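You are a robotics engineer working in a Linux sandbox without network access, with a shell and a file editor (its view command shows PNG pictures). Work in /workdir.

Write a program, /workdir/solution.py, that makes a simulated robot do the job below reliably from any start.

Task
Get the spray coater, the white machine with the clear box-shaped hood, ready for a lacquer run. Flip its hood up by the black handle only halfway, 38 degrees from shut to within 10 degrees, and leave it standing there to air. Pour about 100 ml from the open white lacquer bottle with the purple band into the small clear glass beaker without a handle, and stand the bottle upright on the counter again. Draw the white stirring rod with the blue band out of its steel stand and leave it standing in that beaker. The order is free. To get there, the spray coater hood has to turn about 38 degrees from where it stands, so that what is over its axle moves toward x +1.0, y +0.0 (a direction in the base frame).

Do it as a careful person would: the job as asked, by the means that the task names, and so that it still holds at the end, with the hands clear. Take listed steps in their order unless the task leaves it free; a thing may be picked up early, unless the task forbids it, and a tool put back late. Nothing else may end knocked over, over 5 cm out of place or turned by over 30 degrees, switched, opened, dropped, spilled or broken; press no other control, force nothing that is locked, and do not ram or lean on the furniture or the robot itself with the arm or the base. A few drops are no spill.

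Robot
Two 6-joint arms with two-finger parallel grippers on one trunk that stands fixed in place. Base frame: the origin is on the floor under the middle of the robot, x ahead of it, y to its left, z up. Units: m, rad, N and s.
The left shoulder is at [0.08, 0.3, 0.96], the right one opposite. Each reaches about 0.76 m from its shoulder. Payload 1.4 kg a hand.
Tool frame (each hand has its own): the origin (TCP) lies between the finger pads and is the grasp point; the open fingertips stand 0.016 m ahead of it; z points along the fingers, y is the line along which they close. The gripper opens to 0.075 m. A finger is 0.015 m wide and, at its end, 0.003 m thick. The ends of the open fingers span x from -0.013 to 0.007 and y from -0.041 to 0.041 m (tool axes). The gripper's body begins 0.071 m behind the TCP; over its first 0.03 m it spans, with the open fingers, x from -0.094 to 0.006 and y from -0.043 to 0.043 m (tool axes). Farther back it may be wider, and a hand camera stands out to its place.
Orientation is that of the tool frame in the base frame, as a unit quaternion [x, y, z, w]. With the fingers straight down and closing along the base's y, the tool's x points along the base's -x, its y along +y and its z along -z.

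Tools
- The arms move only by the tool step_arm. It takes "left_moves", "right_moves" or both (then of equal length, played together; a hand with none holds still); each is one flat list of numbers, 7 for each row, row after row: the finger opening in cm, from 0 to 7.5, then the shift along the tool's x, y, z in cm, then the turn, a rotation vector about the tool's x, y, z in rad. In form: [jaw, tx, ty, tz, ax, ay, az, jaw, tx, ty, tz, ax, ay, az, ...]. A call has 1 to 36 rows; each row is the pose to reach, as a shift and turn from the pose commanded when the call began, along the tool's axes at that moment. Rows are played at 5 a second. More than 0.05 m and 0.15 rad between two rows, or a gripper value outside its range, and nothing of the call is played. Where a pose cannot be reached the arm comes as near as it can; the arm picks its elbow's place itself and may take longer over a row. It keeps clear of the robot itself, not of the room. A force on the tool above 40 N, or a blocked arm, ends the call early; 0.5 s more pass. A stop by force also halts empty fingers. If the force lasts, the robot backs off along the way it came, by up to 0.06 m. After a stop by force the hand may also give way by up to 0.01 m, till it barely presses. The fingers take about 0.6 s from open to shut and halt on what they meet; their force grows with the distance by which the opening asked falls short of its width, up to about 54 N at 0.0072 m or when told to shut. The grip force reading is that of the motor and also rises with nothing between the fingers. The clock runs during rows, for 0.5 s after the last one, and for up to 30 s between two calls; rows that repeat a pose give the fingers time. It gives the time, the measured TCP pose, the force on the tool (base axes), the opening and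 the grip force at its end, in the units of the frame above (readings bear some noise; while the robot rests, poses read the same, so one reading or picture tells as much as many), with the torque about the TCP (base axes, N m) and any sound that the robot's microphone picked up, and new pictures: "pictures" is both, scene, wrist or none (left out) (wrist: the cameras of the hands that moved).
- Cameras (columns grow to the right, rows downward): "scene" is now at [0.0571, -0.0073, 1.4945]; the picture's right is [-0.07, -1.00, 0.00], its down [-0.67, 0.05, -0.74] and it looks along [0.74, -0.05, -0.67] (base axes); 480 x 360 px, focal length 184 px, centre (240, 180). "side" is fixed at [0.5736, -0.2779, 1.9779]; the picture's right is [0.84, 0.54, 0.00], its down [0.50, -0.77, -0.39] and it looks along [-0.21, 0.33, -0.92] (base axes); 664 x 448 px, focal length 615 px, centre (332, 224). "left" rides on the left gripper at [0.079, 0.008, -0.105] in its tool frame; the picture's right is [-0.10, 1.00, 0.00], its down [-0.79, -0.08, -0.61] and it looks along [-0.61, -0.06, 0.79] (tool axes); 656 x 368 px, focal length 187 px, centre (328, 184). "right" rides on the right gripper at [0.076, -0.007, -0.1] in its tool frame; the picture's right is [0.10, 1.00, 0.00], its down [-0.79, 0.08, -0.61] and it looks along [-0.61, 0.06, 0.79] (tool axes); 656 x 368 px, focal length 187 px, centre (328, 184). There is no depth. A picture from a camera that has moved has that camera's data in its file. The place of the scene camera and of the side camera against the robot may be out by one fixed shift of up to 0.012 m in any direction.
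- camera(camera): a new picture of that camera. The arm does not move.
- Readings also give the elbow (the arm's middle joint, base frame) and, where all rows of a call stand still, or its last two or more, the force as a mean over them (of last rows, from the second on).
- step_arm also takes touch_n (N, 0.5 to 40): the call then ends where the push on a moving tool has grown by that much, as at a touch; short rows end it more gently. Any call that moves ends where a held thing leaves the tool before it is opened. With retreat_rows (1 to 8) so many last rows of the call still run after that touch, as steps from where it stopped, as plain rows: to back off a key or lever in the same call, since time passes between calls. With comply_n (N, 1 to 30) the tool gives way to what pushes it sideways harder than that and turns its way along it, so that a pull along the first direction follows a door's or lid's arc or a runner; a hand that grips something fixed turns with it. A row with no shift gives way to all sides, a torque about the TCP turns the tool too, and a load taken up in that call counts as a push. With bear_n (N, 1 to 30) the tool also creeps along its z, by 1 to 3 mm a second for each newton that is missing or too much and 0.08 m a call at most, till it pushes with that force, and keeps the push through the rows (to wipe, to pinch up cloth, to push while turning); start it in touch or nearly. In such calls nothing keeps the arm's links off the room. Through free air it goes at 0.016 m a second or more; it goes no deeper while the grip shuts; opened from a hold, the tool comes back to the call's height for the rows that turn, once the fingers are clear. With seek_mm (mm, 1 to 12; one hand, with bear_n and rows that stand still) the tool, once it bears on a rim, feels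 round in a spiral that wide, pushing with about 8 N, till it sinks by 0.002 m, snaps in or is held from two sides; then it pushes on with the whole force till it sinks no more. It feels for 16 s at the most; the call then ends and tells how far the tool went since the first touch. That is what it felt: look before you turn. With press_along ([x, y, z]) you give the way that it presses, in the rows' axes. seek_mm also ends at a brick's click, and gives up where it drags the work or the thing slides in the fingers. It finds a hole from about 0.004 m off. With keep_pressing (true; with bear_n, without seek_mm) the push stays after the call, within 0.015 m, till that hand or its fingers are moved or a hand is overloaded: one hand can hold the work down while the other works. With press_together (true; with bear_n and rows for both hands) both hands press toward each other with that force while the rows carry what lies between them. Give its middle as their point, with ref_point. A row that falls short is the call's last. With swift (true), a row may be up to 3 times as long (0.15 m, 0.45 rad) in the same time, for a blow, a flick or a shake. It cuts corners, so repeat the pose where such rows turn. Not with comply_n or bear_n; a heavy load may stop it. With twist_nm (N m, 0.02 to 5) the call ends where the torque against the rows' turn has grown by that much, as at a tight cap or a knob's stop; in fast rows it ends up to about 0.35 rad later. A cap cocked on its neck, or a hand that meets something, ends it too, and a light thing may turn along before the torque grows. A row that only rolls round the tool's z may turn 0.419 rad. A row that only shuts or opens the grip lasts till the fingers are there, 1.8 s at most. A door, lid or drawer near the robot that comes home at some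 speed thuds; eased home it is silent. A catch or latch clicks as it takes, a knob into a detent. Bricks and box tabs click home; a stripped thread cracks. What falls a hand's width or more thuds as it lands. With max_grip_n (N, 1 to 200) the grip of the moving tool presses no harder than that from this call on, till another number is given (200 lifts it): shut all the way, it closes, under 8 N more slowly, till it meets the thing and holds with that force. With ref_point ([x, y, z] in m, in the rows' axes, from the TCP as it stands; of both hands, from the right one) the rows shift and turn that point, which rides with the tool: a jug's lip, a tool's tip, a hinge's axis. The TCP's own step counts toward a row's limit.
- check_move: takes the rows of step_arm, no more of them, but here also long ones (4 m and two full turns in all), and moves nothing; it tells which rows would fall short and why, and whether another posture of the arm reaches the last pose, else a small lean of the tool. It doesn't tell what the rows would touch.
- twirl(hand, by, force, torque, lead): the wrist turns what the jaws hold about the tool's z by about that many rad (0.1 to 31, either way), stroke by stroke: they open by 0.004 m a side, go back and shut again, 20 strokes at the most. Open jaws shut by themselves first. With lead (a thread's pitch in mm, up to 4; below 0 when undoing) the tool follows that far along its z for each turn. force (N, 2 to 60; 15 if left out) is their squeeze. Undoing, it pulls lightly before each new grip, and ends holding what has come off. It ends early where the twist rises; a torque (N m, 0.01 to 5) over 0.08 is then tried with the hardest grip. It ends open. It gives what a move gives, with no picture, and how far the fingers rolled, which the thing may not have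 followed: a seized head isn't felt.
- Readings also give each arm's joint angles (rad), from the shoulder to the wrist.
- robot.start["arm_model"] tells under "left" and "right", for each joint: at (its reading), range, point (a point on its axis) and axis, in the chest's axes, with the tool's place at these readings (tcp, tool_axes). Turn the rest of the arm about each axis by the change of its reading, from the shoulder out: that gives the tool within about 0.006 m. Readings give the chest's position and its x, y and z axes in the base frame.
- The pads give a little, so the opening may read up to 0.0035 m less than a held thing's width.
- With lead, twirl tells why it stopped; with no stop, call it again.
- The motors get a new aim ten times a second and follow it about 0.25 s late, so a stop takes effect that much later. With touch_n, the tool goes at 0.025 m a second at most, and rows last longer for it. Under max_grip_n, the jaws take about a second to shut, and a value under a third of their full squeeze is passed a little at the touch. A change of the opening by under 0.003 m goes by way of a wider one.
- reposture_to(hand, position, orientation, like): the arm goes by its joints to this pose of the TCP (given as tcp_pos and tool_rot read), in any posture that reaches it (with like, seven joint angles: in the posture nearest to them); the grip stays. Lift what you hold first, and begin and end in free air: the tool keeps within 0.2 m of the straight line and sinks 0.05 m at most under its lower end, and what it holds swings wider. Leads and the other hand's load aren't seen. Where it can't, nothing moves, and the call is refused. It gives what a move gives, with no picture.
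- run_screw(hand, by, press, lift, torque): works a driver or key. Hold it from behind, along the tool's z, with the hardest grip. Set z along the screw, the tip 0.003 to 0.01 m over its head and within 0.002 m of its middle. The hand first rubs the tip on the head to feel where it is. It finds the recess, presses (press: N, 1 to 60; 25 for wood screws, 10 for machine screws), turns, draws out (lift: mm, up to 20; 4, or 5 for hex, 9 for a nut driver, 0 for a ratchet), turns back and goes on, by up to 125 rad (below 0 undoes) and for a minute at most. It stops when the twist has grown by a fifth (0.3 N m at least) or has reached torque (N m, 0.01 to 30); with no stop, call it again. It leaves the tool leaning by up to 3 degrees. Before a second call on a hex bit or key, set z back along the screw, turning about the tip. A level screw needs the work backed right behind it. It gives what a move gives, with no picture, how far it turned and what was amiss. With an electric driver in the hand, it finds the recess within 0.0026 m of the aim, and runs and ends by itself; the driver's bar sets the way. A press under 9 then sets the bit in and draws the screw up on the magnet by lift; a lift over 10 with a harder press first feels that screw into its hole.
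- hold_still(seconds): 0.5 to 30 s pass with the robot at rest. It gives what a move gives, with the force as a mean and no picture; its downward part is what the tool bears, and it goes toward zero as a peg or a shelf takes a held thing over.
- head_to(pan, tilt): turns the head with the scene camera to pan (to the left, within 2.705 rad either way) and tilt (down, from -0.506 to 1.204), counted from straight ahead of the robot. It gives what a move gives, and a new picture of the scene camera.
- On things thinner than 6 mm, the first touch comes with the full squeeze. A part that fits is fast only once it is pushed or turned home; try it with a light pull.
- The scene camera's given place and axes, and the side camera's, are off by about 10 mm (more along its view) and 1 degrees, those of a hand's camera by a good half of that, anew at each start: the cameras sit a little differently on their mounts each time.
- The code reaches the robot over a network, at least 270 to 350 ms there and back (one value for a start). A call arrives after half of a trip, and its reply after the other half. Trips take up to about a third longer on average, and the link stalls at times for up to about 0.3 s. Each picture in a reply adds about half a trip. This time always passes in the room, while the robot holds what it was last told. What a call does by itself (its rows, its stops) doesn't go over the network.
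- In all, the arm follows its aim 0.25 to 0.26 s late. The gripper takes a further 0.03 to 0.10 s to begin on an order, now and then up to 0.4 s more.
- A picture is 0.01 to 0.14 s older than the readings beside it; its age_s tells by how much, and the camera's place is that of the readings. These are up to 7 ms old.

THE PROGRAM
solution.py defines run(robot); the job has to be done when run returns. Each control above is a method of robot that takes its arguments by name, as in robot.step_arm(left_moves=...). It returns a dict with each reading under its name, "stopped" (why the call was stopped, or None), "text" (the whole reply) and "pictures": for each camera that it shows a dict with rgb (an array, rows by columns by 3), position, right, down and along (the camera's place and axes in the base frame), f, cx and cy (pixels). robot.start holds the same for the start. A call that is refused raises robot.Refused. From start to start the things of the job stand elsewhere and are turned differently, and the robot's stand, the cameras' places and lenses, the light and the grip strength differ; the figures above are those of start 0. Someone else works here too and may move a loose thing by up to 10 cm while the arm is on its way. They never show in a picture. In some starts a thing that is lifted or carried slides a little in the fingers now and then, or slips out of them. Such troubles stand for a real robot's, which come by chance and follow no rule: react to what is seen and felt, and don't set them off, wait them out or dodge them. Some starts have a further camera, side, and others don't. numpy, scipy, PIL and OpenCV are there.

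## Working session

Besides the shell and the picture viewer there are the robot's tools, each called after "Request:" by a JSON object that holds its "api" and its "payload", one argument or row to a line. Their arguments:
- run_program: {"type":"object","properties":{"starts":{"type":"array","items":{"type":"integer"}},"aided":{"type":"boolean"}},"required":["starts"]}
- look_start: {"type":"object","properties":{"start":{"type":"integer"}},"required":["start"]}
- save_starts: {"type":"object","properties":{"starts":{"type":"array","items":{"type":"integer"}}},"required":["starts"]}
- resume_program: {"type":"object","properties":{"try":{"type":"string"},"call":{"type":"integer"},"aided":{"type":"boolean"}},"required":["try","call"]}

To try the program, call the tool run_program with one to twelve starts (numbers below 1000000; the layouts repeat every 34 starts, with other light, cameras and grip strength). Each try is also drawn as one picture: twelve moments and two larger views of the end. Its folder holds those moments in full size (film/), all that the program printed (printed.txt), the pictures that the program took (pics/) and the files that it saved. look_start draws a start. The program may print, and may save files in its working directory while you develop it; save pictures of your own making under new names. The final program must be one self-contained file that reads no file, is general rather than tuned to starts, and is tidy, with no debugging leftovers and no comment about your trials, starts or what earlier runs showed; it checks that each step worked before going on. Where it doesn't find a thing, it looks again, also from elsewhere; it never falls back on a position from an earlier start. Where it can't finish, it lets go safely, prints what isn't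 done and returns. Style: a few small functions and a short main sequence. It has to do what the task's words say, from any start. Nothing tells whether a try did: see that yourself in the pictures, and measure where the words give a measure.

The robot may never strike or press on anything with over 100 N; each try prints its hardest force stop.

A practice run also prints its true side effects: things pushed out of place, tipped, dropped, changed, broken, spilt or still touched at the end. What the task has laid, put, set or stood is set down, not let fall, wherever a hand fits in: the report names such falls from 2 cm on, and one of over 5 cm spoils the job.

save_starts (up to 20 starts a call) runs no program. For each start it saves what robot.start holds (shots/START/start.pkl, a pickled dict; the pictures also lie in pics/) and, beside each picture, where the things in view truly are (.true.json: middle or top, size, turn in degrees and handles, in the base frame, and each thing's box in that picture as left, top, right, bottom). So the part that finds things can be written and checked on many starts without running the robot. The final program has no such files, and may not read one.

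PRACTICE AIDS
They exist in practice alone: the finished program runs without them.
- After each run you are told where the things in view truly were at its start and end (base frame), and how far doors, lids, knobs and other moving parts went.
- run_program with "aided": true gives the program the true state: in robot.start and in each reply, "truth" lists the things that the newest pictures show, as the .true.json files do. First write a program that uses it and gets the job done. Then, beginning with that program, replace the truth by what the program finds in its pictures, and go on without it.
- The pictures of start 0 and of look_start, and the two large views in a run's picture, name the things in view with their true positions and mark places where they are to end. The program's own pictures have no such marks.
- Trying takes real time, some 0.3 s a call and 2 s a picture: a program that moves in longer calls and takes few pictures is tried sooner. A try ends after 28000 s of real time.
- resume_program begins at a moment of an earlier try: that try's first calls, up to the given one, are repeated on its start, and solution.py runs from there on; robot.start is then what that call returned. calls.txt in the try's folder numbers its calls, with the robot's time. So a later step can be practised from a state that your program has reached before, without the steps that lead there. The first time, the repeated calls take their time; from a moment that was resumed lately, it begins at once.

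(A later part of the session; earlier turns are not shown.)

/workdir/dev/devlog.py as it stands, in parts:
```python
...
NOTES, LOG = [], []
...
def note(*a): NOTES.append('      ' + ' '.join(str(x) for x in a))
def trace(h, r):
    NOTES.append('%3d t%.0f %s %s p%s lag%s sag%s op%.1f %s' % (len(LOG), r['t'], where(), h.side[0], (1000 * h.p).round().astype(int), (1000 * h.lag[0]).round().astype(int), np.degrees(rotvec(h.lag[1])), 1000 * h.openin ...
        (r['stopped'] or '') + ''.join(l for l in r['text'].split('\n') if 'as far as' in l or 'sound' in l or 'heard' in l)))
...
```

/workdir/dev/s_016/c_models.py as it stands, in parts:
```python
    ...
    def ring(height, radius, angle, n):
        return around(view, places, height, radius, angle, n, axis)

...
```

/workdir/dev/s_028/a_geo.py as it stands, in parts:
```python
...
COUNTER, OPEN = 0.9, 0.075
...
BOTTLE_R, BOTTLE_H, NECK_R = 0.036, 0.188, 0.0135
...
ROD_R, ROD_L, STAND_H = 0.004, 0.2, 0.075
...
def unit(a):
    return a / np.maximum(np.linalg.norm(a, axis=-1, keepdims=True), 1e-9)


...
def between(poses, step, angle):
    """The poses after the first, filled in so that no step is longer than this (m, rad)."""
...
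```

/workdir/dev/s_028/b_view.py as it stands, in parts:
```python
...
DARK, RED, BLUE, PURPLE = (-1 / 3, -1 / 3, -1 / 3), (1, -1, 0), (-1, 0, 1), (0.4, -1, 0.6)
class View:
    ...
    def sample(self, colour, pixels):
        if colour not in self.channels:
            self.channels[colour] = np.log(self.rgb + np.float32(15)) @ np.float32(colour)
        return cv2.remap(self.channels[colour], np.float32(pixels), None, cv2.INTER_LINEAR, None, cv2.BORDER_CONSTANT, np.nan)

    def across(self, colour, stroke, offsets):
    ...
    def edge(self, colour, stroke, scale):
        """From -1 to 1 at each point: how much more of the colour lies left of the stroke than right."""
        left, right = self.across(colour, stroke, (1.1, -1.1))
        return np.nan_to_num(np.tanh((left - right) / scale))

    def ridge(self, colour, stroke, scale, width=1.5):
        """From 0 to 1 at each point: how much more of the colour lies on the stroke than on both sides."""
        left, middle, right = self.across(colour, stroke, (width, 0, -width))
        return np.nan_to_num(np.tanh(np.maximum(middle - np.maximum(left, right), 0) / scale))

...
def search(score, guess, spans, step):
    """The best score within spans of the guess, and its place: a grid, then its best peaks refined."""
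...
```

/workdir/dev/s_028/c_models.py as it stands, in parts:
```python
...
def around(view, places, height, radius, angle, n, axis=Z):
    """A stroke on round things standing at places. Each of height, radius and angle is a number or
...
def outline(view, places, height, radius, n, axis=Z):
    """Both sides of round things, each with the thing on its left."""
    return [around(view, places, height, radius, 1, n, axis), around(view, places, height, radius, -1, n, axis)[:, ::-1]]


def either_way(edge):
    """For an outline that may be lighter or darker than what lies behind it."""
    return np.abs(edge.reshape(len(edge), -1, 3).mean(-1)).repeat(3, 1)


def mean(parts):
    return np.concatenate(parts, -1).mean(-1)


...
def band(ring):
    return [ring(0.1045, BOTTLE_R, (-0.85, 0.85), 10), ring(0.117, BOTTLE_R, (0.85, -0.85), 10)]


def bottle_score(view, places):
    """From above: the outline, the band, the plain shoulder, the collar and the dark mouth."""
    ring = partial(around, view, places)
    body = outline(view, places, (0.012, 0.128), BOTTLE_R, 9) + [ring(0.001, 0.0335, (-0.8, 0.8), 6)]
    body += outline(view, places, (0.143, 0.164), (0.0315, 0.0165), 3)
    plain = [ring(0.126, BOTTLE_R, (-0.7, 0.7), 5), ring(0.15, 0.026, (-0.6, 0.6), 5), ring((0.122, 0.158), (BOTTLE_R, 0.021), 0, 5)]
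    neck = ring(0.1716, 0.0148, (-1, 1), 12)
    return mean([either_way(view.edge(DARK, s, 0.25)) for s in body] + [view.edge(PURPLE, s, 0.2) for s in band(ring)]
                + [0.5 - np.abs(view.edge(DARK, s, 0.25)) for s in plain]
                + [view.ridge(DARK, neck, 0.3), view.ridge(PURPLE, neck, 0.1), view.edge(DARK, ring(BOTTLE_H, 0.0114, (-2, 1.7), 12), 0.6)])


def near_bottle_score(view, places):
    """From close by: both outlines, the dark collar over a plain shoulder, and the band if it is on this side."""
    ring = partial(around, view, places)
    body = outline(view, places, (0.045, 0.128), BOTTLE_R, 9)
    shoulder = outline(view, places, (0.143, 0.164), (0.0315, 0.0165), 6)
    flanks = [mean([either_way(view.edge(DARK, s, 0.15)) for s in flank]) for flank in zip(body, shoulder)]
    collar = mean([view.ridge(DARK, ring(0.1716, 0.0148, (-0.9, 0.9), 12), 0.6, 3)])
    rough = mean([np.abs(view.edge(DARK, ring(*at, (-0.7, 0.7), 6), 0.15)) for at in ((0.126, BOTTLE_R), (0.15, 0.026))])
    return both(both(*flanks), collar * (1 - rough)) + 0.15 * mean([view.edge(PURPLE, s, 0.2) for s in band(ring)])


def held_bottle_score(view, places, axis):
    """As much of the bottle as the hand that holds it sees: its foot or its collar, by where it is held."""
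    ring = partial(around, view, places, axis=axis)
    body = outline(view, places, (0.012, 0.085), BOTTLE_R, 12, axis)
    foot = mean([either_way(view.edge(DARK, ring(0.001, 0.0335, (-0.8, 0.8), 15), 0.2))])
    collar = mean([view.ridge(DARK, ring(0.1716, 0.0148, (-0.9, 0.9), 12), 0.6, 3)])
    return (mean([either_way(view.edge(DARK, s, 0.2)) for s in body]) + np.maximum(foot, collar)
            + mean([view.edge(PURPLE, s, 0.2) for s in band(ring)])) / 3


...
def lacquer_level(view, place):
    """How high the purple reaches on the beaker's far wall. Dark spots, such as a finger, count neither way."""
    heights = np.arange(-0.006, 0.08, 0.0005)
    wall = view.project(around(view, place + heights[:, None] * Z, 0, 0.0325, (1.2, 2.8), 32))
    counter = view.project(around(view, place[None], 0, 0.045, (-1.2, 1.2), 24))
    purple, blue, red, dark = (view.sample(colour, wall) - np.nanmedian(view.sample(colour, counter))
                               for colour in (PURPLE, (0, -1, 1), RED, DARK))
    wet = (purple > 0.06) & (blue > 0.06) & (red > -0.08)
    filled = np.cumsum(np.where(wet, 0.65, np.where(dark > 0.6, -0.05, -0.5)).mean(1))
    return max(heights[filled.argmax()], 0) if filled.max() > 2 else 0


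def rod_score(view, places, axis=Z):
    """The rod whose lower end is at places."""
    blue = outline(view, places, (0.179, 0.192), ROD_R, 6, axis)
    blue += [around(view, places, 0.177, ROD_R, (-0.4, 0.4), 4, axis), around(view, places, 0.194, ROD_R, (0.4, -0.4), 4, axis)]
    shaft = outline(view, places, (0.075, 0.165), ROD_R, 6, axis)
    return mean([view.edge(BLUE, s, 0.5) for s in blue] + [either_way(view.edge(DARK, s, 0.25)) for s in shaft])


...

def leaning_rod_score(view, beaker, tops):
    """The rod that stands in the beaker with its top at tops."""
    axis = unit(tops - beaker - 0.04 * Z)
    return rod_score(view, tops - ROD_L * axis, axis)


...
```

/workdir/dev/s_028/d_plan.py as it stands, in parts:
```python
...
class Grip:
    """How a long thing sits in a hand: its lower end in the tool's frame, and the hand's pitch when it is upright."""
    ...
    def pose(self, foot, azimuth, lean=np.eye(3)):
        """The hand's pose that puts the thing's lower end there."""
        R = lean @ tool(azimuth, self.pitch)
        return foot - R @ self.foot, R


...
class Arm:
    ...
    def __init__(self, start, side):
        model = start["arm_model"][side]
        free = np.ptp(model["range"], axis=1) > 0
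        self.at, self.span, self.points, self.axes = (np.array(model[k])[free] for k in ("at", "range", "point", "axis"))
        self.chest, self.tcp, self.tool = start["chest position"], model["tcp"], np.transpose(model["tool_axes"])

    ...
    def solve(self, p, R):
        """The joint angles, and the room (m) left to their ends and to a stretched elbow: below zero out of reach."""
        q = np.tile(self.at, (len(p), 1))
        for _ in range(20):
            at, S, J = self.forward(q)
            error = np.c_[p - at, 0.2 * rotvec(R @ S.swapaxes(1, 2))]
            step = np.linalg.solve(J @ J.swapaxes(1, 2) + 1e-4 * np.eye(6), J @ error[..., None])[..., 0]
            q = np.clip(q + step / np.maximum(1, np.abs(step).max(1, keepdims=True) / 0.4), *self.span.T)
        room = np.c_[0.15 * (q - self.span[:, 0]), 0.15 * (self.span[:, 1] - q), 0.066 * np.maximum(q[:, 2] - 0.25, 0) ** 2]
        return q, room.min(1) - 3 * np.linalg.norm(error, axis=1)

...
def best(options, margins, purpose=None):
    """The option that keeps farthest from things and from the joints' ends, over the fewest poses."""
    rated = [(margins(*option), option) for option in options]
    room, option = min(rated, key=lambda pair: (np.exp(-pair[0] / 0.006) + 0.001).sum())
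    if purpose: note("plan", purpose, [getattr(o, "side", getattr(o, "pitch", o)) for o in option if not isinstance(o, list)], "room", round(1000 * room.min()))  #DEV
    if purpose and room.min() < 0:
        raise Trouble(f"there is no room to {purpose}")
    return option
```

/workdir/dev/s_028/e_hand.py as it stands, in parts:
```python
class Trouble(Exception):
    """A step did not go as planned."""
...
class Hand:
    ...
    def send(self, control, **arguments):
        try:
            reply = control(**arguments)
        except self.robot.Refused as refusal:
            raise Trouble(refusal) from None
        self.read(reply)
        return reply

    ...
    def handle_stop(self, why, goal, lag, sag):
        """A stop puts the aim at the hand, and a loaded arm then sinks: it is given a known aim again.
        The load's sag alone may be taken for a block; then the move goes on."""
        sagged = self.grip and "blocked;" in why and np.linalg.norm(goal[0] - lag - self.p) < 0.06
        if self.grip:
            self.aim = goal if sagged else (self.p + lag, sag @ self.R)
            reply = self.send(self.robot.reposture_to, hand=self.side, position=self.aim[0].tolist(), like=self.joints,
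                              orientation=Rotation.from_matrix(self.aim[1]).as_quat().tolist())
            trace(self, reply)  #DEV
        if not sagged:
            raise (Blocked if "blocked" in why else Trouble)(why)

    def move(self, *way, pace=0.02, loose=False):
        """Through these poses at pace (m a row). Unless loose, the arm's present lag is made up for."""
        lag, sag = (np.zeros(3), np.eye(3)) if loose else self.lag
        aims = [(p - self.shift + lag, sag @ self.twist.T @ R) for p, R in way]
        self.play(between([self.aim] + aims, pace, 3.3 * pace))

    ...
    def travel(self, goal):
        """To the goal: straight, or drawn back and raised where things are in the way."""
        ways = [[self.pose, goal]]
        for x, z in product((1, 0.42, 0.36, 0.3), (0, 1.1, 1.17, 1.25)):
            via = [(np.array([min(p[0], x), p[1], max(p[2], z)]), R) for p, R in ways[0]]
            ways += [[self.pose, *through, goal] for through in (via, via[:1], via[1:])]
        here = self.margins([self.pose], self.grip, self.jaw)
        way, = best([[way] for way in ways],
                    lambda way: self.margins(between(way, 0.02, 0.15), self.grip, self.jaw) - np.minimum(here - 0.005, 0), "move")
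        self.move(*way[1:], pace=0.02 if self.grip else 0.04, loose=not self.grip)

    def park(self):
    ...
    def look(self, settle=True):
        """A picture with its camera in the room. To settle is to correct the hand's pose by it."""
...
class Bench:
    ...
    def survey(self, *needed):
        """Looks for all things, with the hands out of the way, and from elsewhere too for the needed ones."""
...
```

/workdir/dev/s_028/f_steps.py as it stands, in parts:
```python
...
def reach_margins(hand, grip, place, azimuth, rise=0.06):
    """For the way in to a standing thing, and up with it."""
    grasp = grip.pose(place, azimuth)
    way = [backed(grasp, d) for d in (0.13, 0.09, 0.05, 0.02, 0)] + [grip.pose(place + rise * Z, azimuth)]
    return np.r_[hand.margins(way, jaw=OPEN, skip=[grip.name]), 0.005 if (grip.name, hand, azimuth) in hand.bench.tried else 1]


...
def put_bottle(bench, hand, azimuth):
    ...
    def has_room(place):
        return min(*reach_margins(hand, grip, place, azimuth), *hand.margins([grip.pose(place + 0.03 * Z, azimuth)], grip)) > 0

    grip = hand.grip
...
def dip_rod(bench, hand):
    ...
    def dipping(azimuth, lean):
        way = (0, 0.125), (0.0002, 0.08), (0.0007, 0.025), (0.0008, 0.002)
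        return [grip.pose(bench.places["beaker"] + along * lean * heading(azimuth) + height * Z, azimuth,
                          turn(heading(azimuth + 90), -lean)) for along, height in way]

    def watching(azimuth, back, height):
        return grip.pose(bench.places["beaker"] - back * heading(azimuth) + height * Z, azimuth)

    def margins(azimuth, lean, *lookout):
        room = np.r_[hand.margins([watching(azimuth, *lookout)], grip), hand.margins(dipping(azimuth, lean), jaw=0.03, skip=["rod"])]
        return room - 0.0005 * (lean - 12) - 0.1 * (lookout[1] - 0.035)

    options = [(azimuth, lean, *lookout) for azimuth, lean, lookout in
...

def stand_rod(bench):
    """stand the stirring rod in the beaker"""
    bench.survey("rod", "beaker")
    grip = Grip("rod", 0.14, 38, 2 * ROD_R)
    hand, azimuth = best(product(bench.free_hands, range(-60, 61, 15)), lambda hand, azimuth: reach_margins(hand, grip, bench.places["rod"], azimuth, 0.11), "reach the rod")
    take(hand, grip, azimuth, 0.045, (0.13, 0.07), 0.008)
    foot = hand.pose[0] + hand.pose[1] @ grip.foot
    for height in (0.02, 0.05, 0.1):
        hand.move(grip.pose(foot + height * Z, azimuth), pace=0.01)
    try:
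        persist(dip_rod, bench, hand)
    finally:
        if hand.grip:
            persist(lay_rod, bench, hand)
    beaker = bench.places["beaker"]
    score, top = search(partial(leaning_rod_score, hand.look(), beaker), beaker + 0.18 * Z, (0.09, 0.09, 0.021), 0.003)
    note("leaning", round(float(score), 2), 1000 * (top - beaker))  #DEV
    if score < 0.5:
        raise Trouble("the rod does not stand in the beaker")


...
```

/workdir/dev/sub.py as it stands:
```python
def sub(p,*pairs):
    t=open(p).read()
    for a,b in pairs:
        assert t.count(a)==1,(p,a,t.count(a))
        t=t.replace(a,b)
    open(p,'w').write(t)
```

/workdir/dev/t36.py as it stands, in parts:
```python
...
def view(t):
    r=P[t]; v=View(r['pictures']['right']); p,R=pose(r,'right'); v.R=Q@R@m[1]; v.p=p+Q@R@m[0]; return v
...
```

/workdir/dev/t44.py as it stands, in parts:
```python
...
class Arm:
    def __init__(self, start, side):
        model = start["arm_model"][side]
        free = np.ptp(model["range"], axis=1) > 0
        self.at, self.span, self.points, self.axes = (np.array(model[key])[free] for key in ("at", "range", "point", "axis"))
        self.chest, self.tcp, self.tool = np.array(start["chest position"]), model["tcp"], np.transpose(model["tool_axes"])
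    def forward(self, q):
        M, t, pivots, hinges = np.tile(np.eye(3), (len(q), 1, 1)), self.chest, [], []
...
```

```bash
cd /workdir/dev; python3 - <<'E'
from sub import sub
sub('s/b_view.py',
("""        return cv2.remap(self.channels[colour], np.float32(pixels), None, cv2.INTER_LINEAR, None, cv2.BORDER_CONSTANT, np.nan)
""","""        return cv2.remap(self.channels[colour], np.float32(pixels), None, cv2.INTER_LINEAR, borderValue=np.nan)
"""))
sub('s/c_models.py',
("""    return [around(view, places, height, radius, 1, n, axis), around(view, places, height, radius, -1, n, axis)[:, ::-1]]
""","""    return [around(view, places, height, radius, side, n, axis)[:, ::side] for side in (1, -1)]
"""),
("""    plain = [ring(0.126, BOTTLE_R, (-0.7, 0.7), 5), ring(0.15, 0.026, (-0.6, 0.6), 5), ring((0.122, 0.158), (BOTTLE_R, 0.021), 0, 5)]
    neck = ring(0.1716, 0.0148, (-1, 1), 12)
    return mean([either_way(view.edge(DARK, s, 0.25)) for s in body] + [view.edge(PURPLE, s, 0.2) for s in band(ring)]
                + [0.5 - np.abs(view.edge(DARK, s, 0.25)) for s in plain]
                + [view.ridge(DARK, neck, 0.3), view.ridge(PURPLE, neck, 0.1), view.edge(DARK, ring(BOTTLE_H, 0.0114, (-2, 1.7), 12), 0.6)])
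""","""    plain = [ring(0.126, BOTTLE_R, (-0.7, 0.7), 5), ring(0.15, 0.026, (-0.6, 0.6), 5),
             ring((0.122, 0.158), (BOTTLE_R, 0.021), 0, 5)]
    collar, mouth = ring(0.1716, 0.0148, (-1, 1), 12), ring(BOTTLE_H, 0.0114, (-2, 1.7), 12)
    return mean([either_way(view.edge(DARK, s, 0.25)) for s in body] + [view.edge(PURPLE, s, 0.2) for s in band(ring)]
                + [0.5 - np.abs(view.edge(DARK, s, 0.25)) for s in plain]
                + [view.ridge(DARK, collar, 0.3), view.ridge(PURPLE, collar, 0.1), view.edge(DARK, mouth, 0.6)])
"""),
("""    rough = mean([np.abs(view.edge(DARK, ring(*at, (-0.7, 0.7), 6), 0.15)) for at in ((0.126, BOTTLE_R), (0.15, 0.026))])
""","""    plain = [ring(0.126, BOTTLE_R, (-0.7, 0.7), 6), ring(0.15, 0.026, (-0.7, 0.7), 6)]
    rough = mean([np.abs(view.edge(DARK, s, 0.15)) for s in plain])
"""),
("""    blue = outline(view, places, (0.179, 0.192), ROD_R, 6, axis)
    blue += [around(view, places, 0.177, ROD_R, (-0.4, 0.4), 4, axis), around(view, places, 0.194, ROD_R, (0.4, -0.4), 4, axis)]
""","""    ring = partial(around, view, places, axis=axis)
    blue = outline(view, places, (0.179, 0.192), ROD_R, 6, axis)
    blue += [ring(0.177, ROD_R, (-0.4, 0.4), 4), ring(0.194, ROD_R, (0.4, -0.4), 4)]
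"""),
("""def leaning_rod_score(view, beaker, tops):
    \"\"\"The rod that stands in the beaker with its top at tops.\"\"\"
    axis = unit(tops - beaker - 0.04 * Z)
    return rod_score(view, tops - ROD_L * axis, axis)
""","""def leaning_rod_score(view, beaker, fits):
    \"\"\"The rod in the beaker. A fit is its top from the beaker's place, and how far to the left it is low down.\"\"\"
    axis = unit(fits[:, :3] - 0.04 * Z - fits[:, 3:] * Y)
    return rod_score(view, beaker + fits[:, :3] - ROD_L * axis, axis)
"""),
("""    purple, blue, red, dark = (view.sample(colour, wall) - np.nanmedian(view.sample(colour, counter))
""","""    if np.isnan(view.sample(DARK, counter)).all():
        return 0
    purple, blue, red, dark = (view.sample(colour, wall) - np.nanmedian(view.sample(colour, counter))
"""))
sub('s/d_plan.py',
("""        self.at, self.span, self.points, self.axes = (np.array(model[k])[free] for k in ("at", "range", "point", "axis"))
""","""        self.at, self.span, self.points, self.axes = (np.array(model[key])[free]
                                                      for key in ("at", "range", "point", "axis"))
"""),
("""        room = np.c_[0.15 * (q - self.span[:, 0]), 0.15 * (self.span[:, 1] - q), 0.066 * np.maximum(q[:, 2] - 0.25, 0) ** 2]
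""","""        elbow = 0.066 * np.maximum(q[:, 2] - 0.25, 0) ** 2
        room = np.c_[0.15 * (q - self.span[:, 0]), 0.15 * (self.span[:, 1] - q), elbow]
"""))
sub('s/e_hand.py',
("""        ways = [[self.pose, goal]]
        for x, z in product((1, 0.42, 0.36, 0.3), (0, 1.1, 1.17, 1.25)):
            via = [(np.array([min(p[0], x), p[1], max(p[2], z)]), R) for p, R in ways[0]]
            ways += [[self.pose, *through, goal] for through in (via, via[:1], via[1:])]
        here = self.margins([self.pose], self.grip, self.jaw)
        way, = best([[way] for way in ways],
                    lambda way: self.margins(between(way, 0.02, 0.15), self.grip, self.jaw) - np.minimum(here - 0.005, 0), "move")
        self.move(*way[1:], pace=0.02 if self.grip else 0.04, loose=not self.grip)
""","""        def margins(*way):
            return self.margins(between([self.pose, *way], 0.02, 0.15), self.grip, self.jaw) + allowance

        allowance = np.maximum(0.005 - self.margins([self.pose], self.grip, self.jaw), 0)
        ways = [[goal]]
        for x, z in product((1, 0.42, 0.36, 0.3), (0, 1.1, 1.17, 1.25)):
            via = [(np.array([min(p[0], x), p[1], max(p[2], z)]), R) for p, R in (self.pose, goal)]
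            ways += [[*through, goal] for through in (via, via[:1], via[1:])]
        self.move(*best(ways, margins, "move"), pace=0.02 if self.grip else 0.04, loose=not self.grip)
"""),
("""            reply = self.send(self.robot.reposture_to, hand=self.side, position=self.aim[0].tolist(), like=self.joints,
                              orientation=Rotation.from_matrix(self.aim[1]).as_quat().tolist())
            trace(self, reply)  #DEV
""","""            self.send(self.robot.reposture_to, hand=self.side, position=self.aim[0].tolist(), like=self.joints,
                      orientation=Rotation.from_matrix(self.aim[1]).as_quat().tolist())
            trace(self, LOG[-1][1])  #DEV
"""))
sub('s/d_plan.py',("for o in option if not isinstance(o, list)]","for o in option if not isinstance(o, (list, tuple))]"))
sub('s/f_steps.py',
("""    return np.r_[hand.margins(way, jaw=OPEN, skip=[grip.name]), 0.005 if (grip.name, hand, azimuth) in hand.bench.tried else 1]
""","""    liking = 0.005 if (grip.name, hand, azimuth) in hand.bench.tried else 1
    return np.r_[hand.margins(way, jaw=OPEN, skip=[grip.name]), liking]
"""),
("""        return min(*reach_margins(hand, grip, place, azimuth), *hand.margins([grip.pose(place + 0.03 * Z, azimuth)], grip)) > 0
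""","""        for_bottle = hand.margins([grip.pose(place + 0.03 * Z, azimuth)], grip)
        return min(*for_bottle, *reach_margins(hand, grip, place, azimuth)) > 0
"""),
("""        room = np.r_[hand.margins([watching(azimuth, *lookout)], grip), hand.margins(dipping(azimuth, lean), jaw=0.03, skip=["rod"])]
""","""        room = np.r_[hand.margins([watching(azimuth, *lookout)], grip),
                     hand.margins(dipping(azimuth, lean), jaw=0.03, skip=["rod"])]
"""),
("""def stand_rod(bench):
    \"\"\"stand the stirring rod in the beaker\"\"\"
    bench.survey("rod", "beaker")
    grip = Grip("rod", 0.14, 38, 2 * ROD_R)
    hand, azimuth = best(product(bench.free_hands, range(-60, 61, 15)), lambda hand, azimuth: reach_margins(hand, grip, bench.places["rod"], azimuth, 0.11), "reach the rod")
""","""def check_rod(bench, hand):
    \"\"\"Looks for the rod in the beaker, if need be also from a little to the side.\"\"\"
    p, R = hand.pose
    for aside in (0, 0.05 * hand.sign):
        hand.travel((p + aside * Y, R))
        score, _ = search(partial(leaning_rod_score, hand.look(), bench.places["beaker"]),
                          np.array([-0.03, 0, 0.18, 0]), (0.06, 0.09, 0.021, 0.025), (0.012, 0.003, 0.003, 0.005))
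        note("leaning", round(float(score), 2), 1000 * _)  #DEV
        if score > 0.5:
            return
    raise Trouble("the rod is not seen in the beaker")


def stand_rod(bench):
    \"\"\"stand the stirring rod in the beaker\"\"\"
    def margins(hand, azimuth):
        return reach_margins(hand, grip, bench.places["rod"], azimuth, 0.11)

    bench.survey("rod", "beaker")
    grip = Grip("rod", 0.14, 38, 2 * ROD_R)
    hand, azimuth = best(product(bench.free_hands, range(-60, 61, 15)), margins, "reach the rod")
"""),
("""    beaker = bench.places["beaker"]
    score, top = search(partial(leaning_rod_score, hand.look(), beaker), beaker + 0.18 * Z, (0.09, 0.09, 0.021), 0.003)
    note("leaning", round(float(score), 2), 1000 * (top - beaker))  #DEV
    if score < 0.5:
        raise Trouble("the rod does not stand in the beaker")
""","""    check_rod(bench, hand)
"""))
E
awk 'length>120 && !/#DEV/ {print FILENAME":"FNR": "length": "$0}' s/*.py; ./build.sh; python3 - <<'E'
import cv2,numpy as np
a=np.random.rand(5,5).astype('f4'); p=np.float32([[[1.5,1.5],[-3,2],[4.5,2]]])
print(cv2.remap(a,p,None,cv2.INTER_LINEAR,borderValue=np.nan), cv2.remap(a,p,None,cv2.INTER_LINEAR,None,cv2.BORDER_CONSTANT,np.nan))
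E
cat fake.py | head -60
```

```text
1062 ../solution.py
[[0.16963089        nan        nan]] [[0.16963089        nan        nan]]
import sys,time,pickle
exec(open('/workdir/solution.py').read())
from mont import load
from summ import truth
class FR:
    def __init__(s,st): s.start=st
def fake(n):
    st=load(n); T=truth(n)
    b=Bench.__new__(Bench); b.robot=FR(st); b.hood=0; b.tried=set(); b.hands=[]
    for side in('left','right'):
        h=Hand.__new__(Hand); h.bench=b; h.robot=b.robot; h.side=side; h.sign=1 if side=='left' else -1; h.arm=Arm(st,side); h.shift=np.zeros(3); h.twist=np.eye(3); h.jaw=OPEN; h.grip=None; h.read(st); h.aim=h.p,h.R; b.hands.append(h)
    f=lambda k: np.r_[T[k]['centre'][:2],.9]
    b.places=dict(coater=np.r_[T['spray coater hood']['handles'][0][:2],.9],bottle=f('lacquer bottle'),beaker=f('lab beaker'),rod=f('stirring rod'),stand=f('stirring rod'))
    return b
```

```bash
cd /workdir/dev; python3 - <<'E'
import numpy as np
rng=np.random.default_rng(777)
L=[28,31]+[x for x in rng.permutation(34).tolist() if x not in (28,31)]
L+=rng.permutation(34).tolist()+rng.permutation(34).tolist()
S=[int(34*rng.integers(100,29000)+l) for l in L]
for i in range(0,len(S),12): print(S[i:i+12],[s%34 for s in S[i:i+12]])
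open('starts.txt','w').write(' '.join(map(str,S)))
E
```

```text
[593974, 393989, 227429, 540765, 828459, 973820, 19728, 58763, 875224, 50568, 750828, 64821] [28, 31, 3, 29, 15, 26, 8, 11, 30, 10, 6, 17]
[750639, 215297, 608690, 517147, 907561, 228391, 656189, 226441, 761469, 845932, 954634, 287223] [21, 9, 22, 7, 33, 13, 23, 1, 5, 12, 16, 25]
[46769, 718298, 742494, 764514, 166722, 419204, 148618, 28218, 832864, 324931, 960182, 628677] [19, 14, 2, 24, 20, 18, 4, 32, 0, 27, 22, 17]
[532829, 467476, 372919, 964608, 213341, 284233, 89353, 112175, 530056, 101399, 96676, 474210] [15, 10, 7, 28, 25, 27, 1, 9, 30, 11, 14, 12]
[95673, 302623, 533274, 26930, 367083, 435650, 664910, 261770, 762534, 761741, 355502, 727297] [31, 23, 18, 2, 19, 8, 6, 4, 16, 5, 32, 3]
[28788, 83083, 608906, 498154, 483241, 481895, 20290, 368759, 849330, 487620, 756858, 623202] [24, 21, 0, 20, 33, 13, 26, 29, 10, 26, 18, 16]
[159825, 363661, 549041, 173334, 223846, 94895, 922407, 30680, 167265, 36478, 81982, 587968] [25, 31, 9, 2, 24, 1, 21, 12, 19, 30, 8, 6]
[269457, 947364, 828297, 836433, 567829, 851047, 889978, 58178, 478009, 547107, 363267, 458235] [7, 22, 23, 33, 29, 27, 28, 4, 3, 13, 11, 17]
[744144, 812206, 931224, 912609, 385934, 303183] [20, 14, 32, 15, 0, 5]
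```

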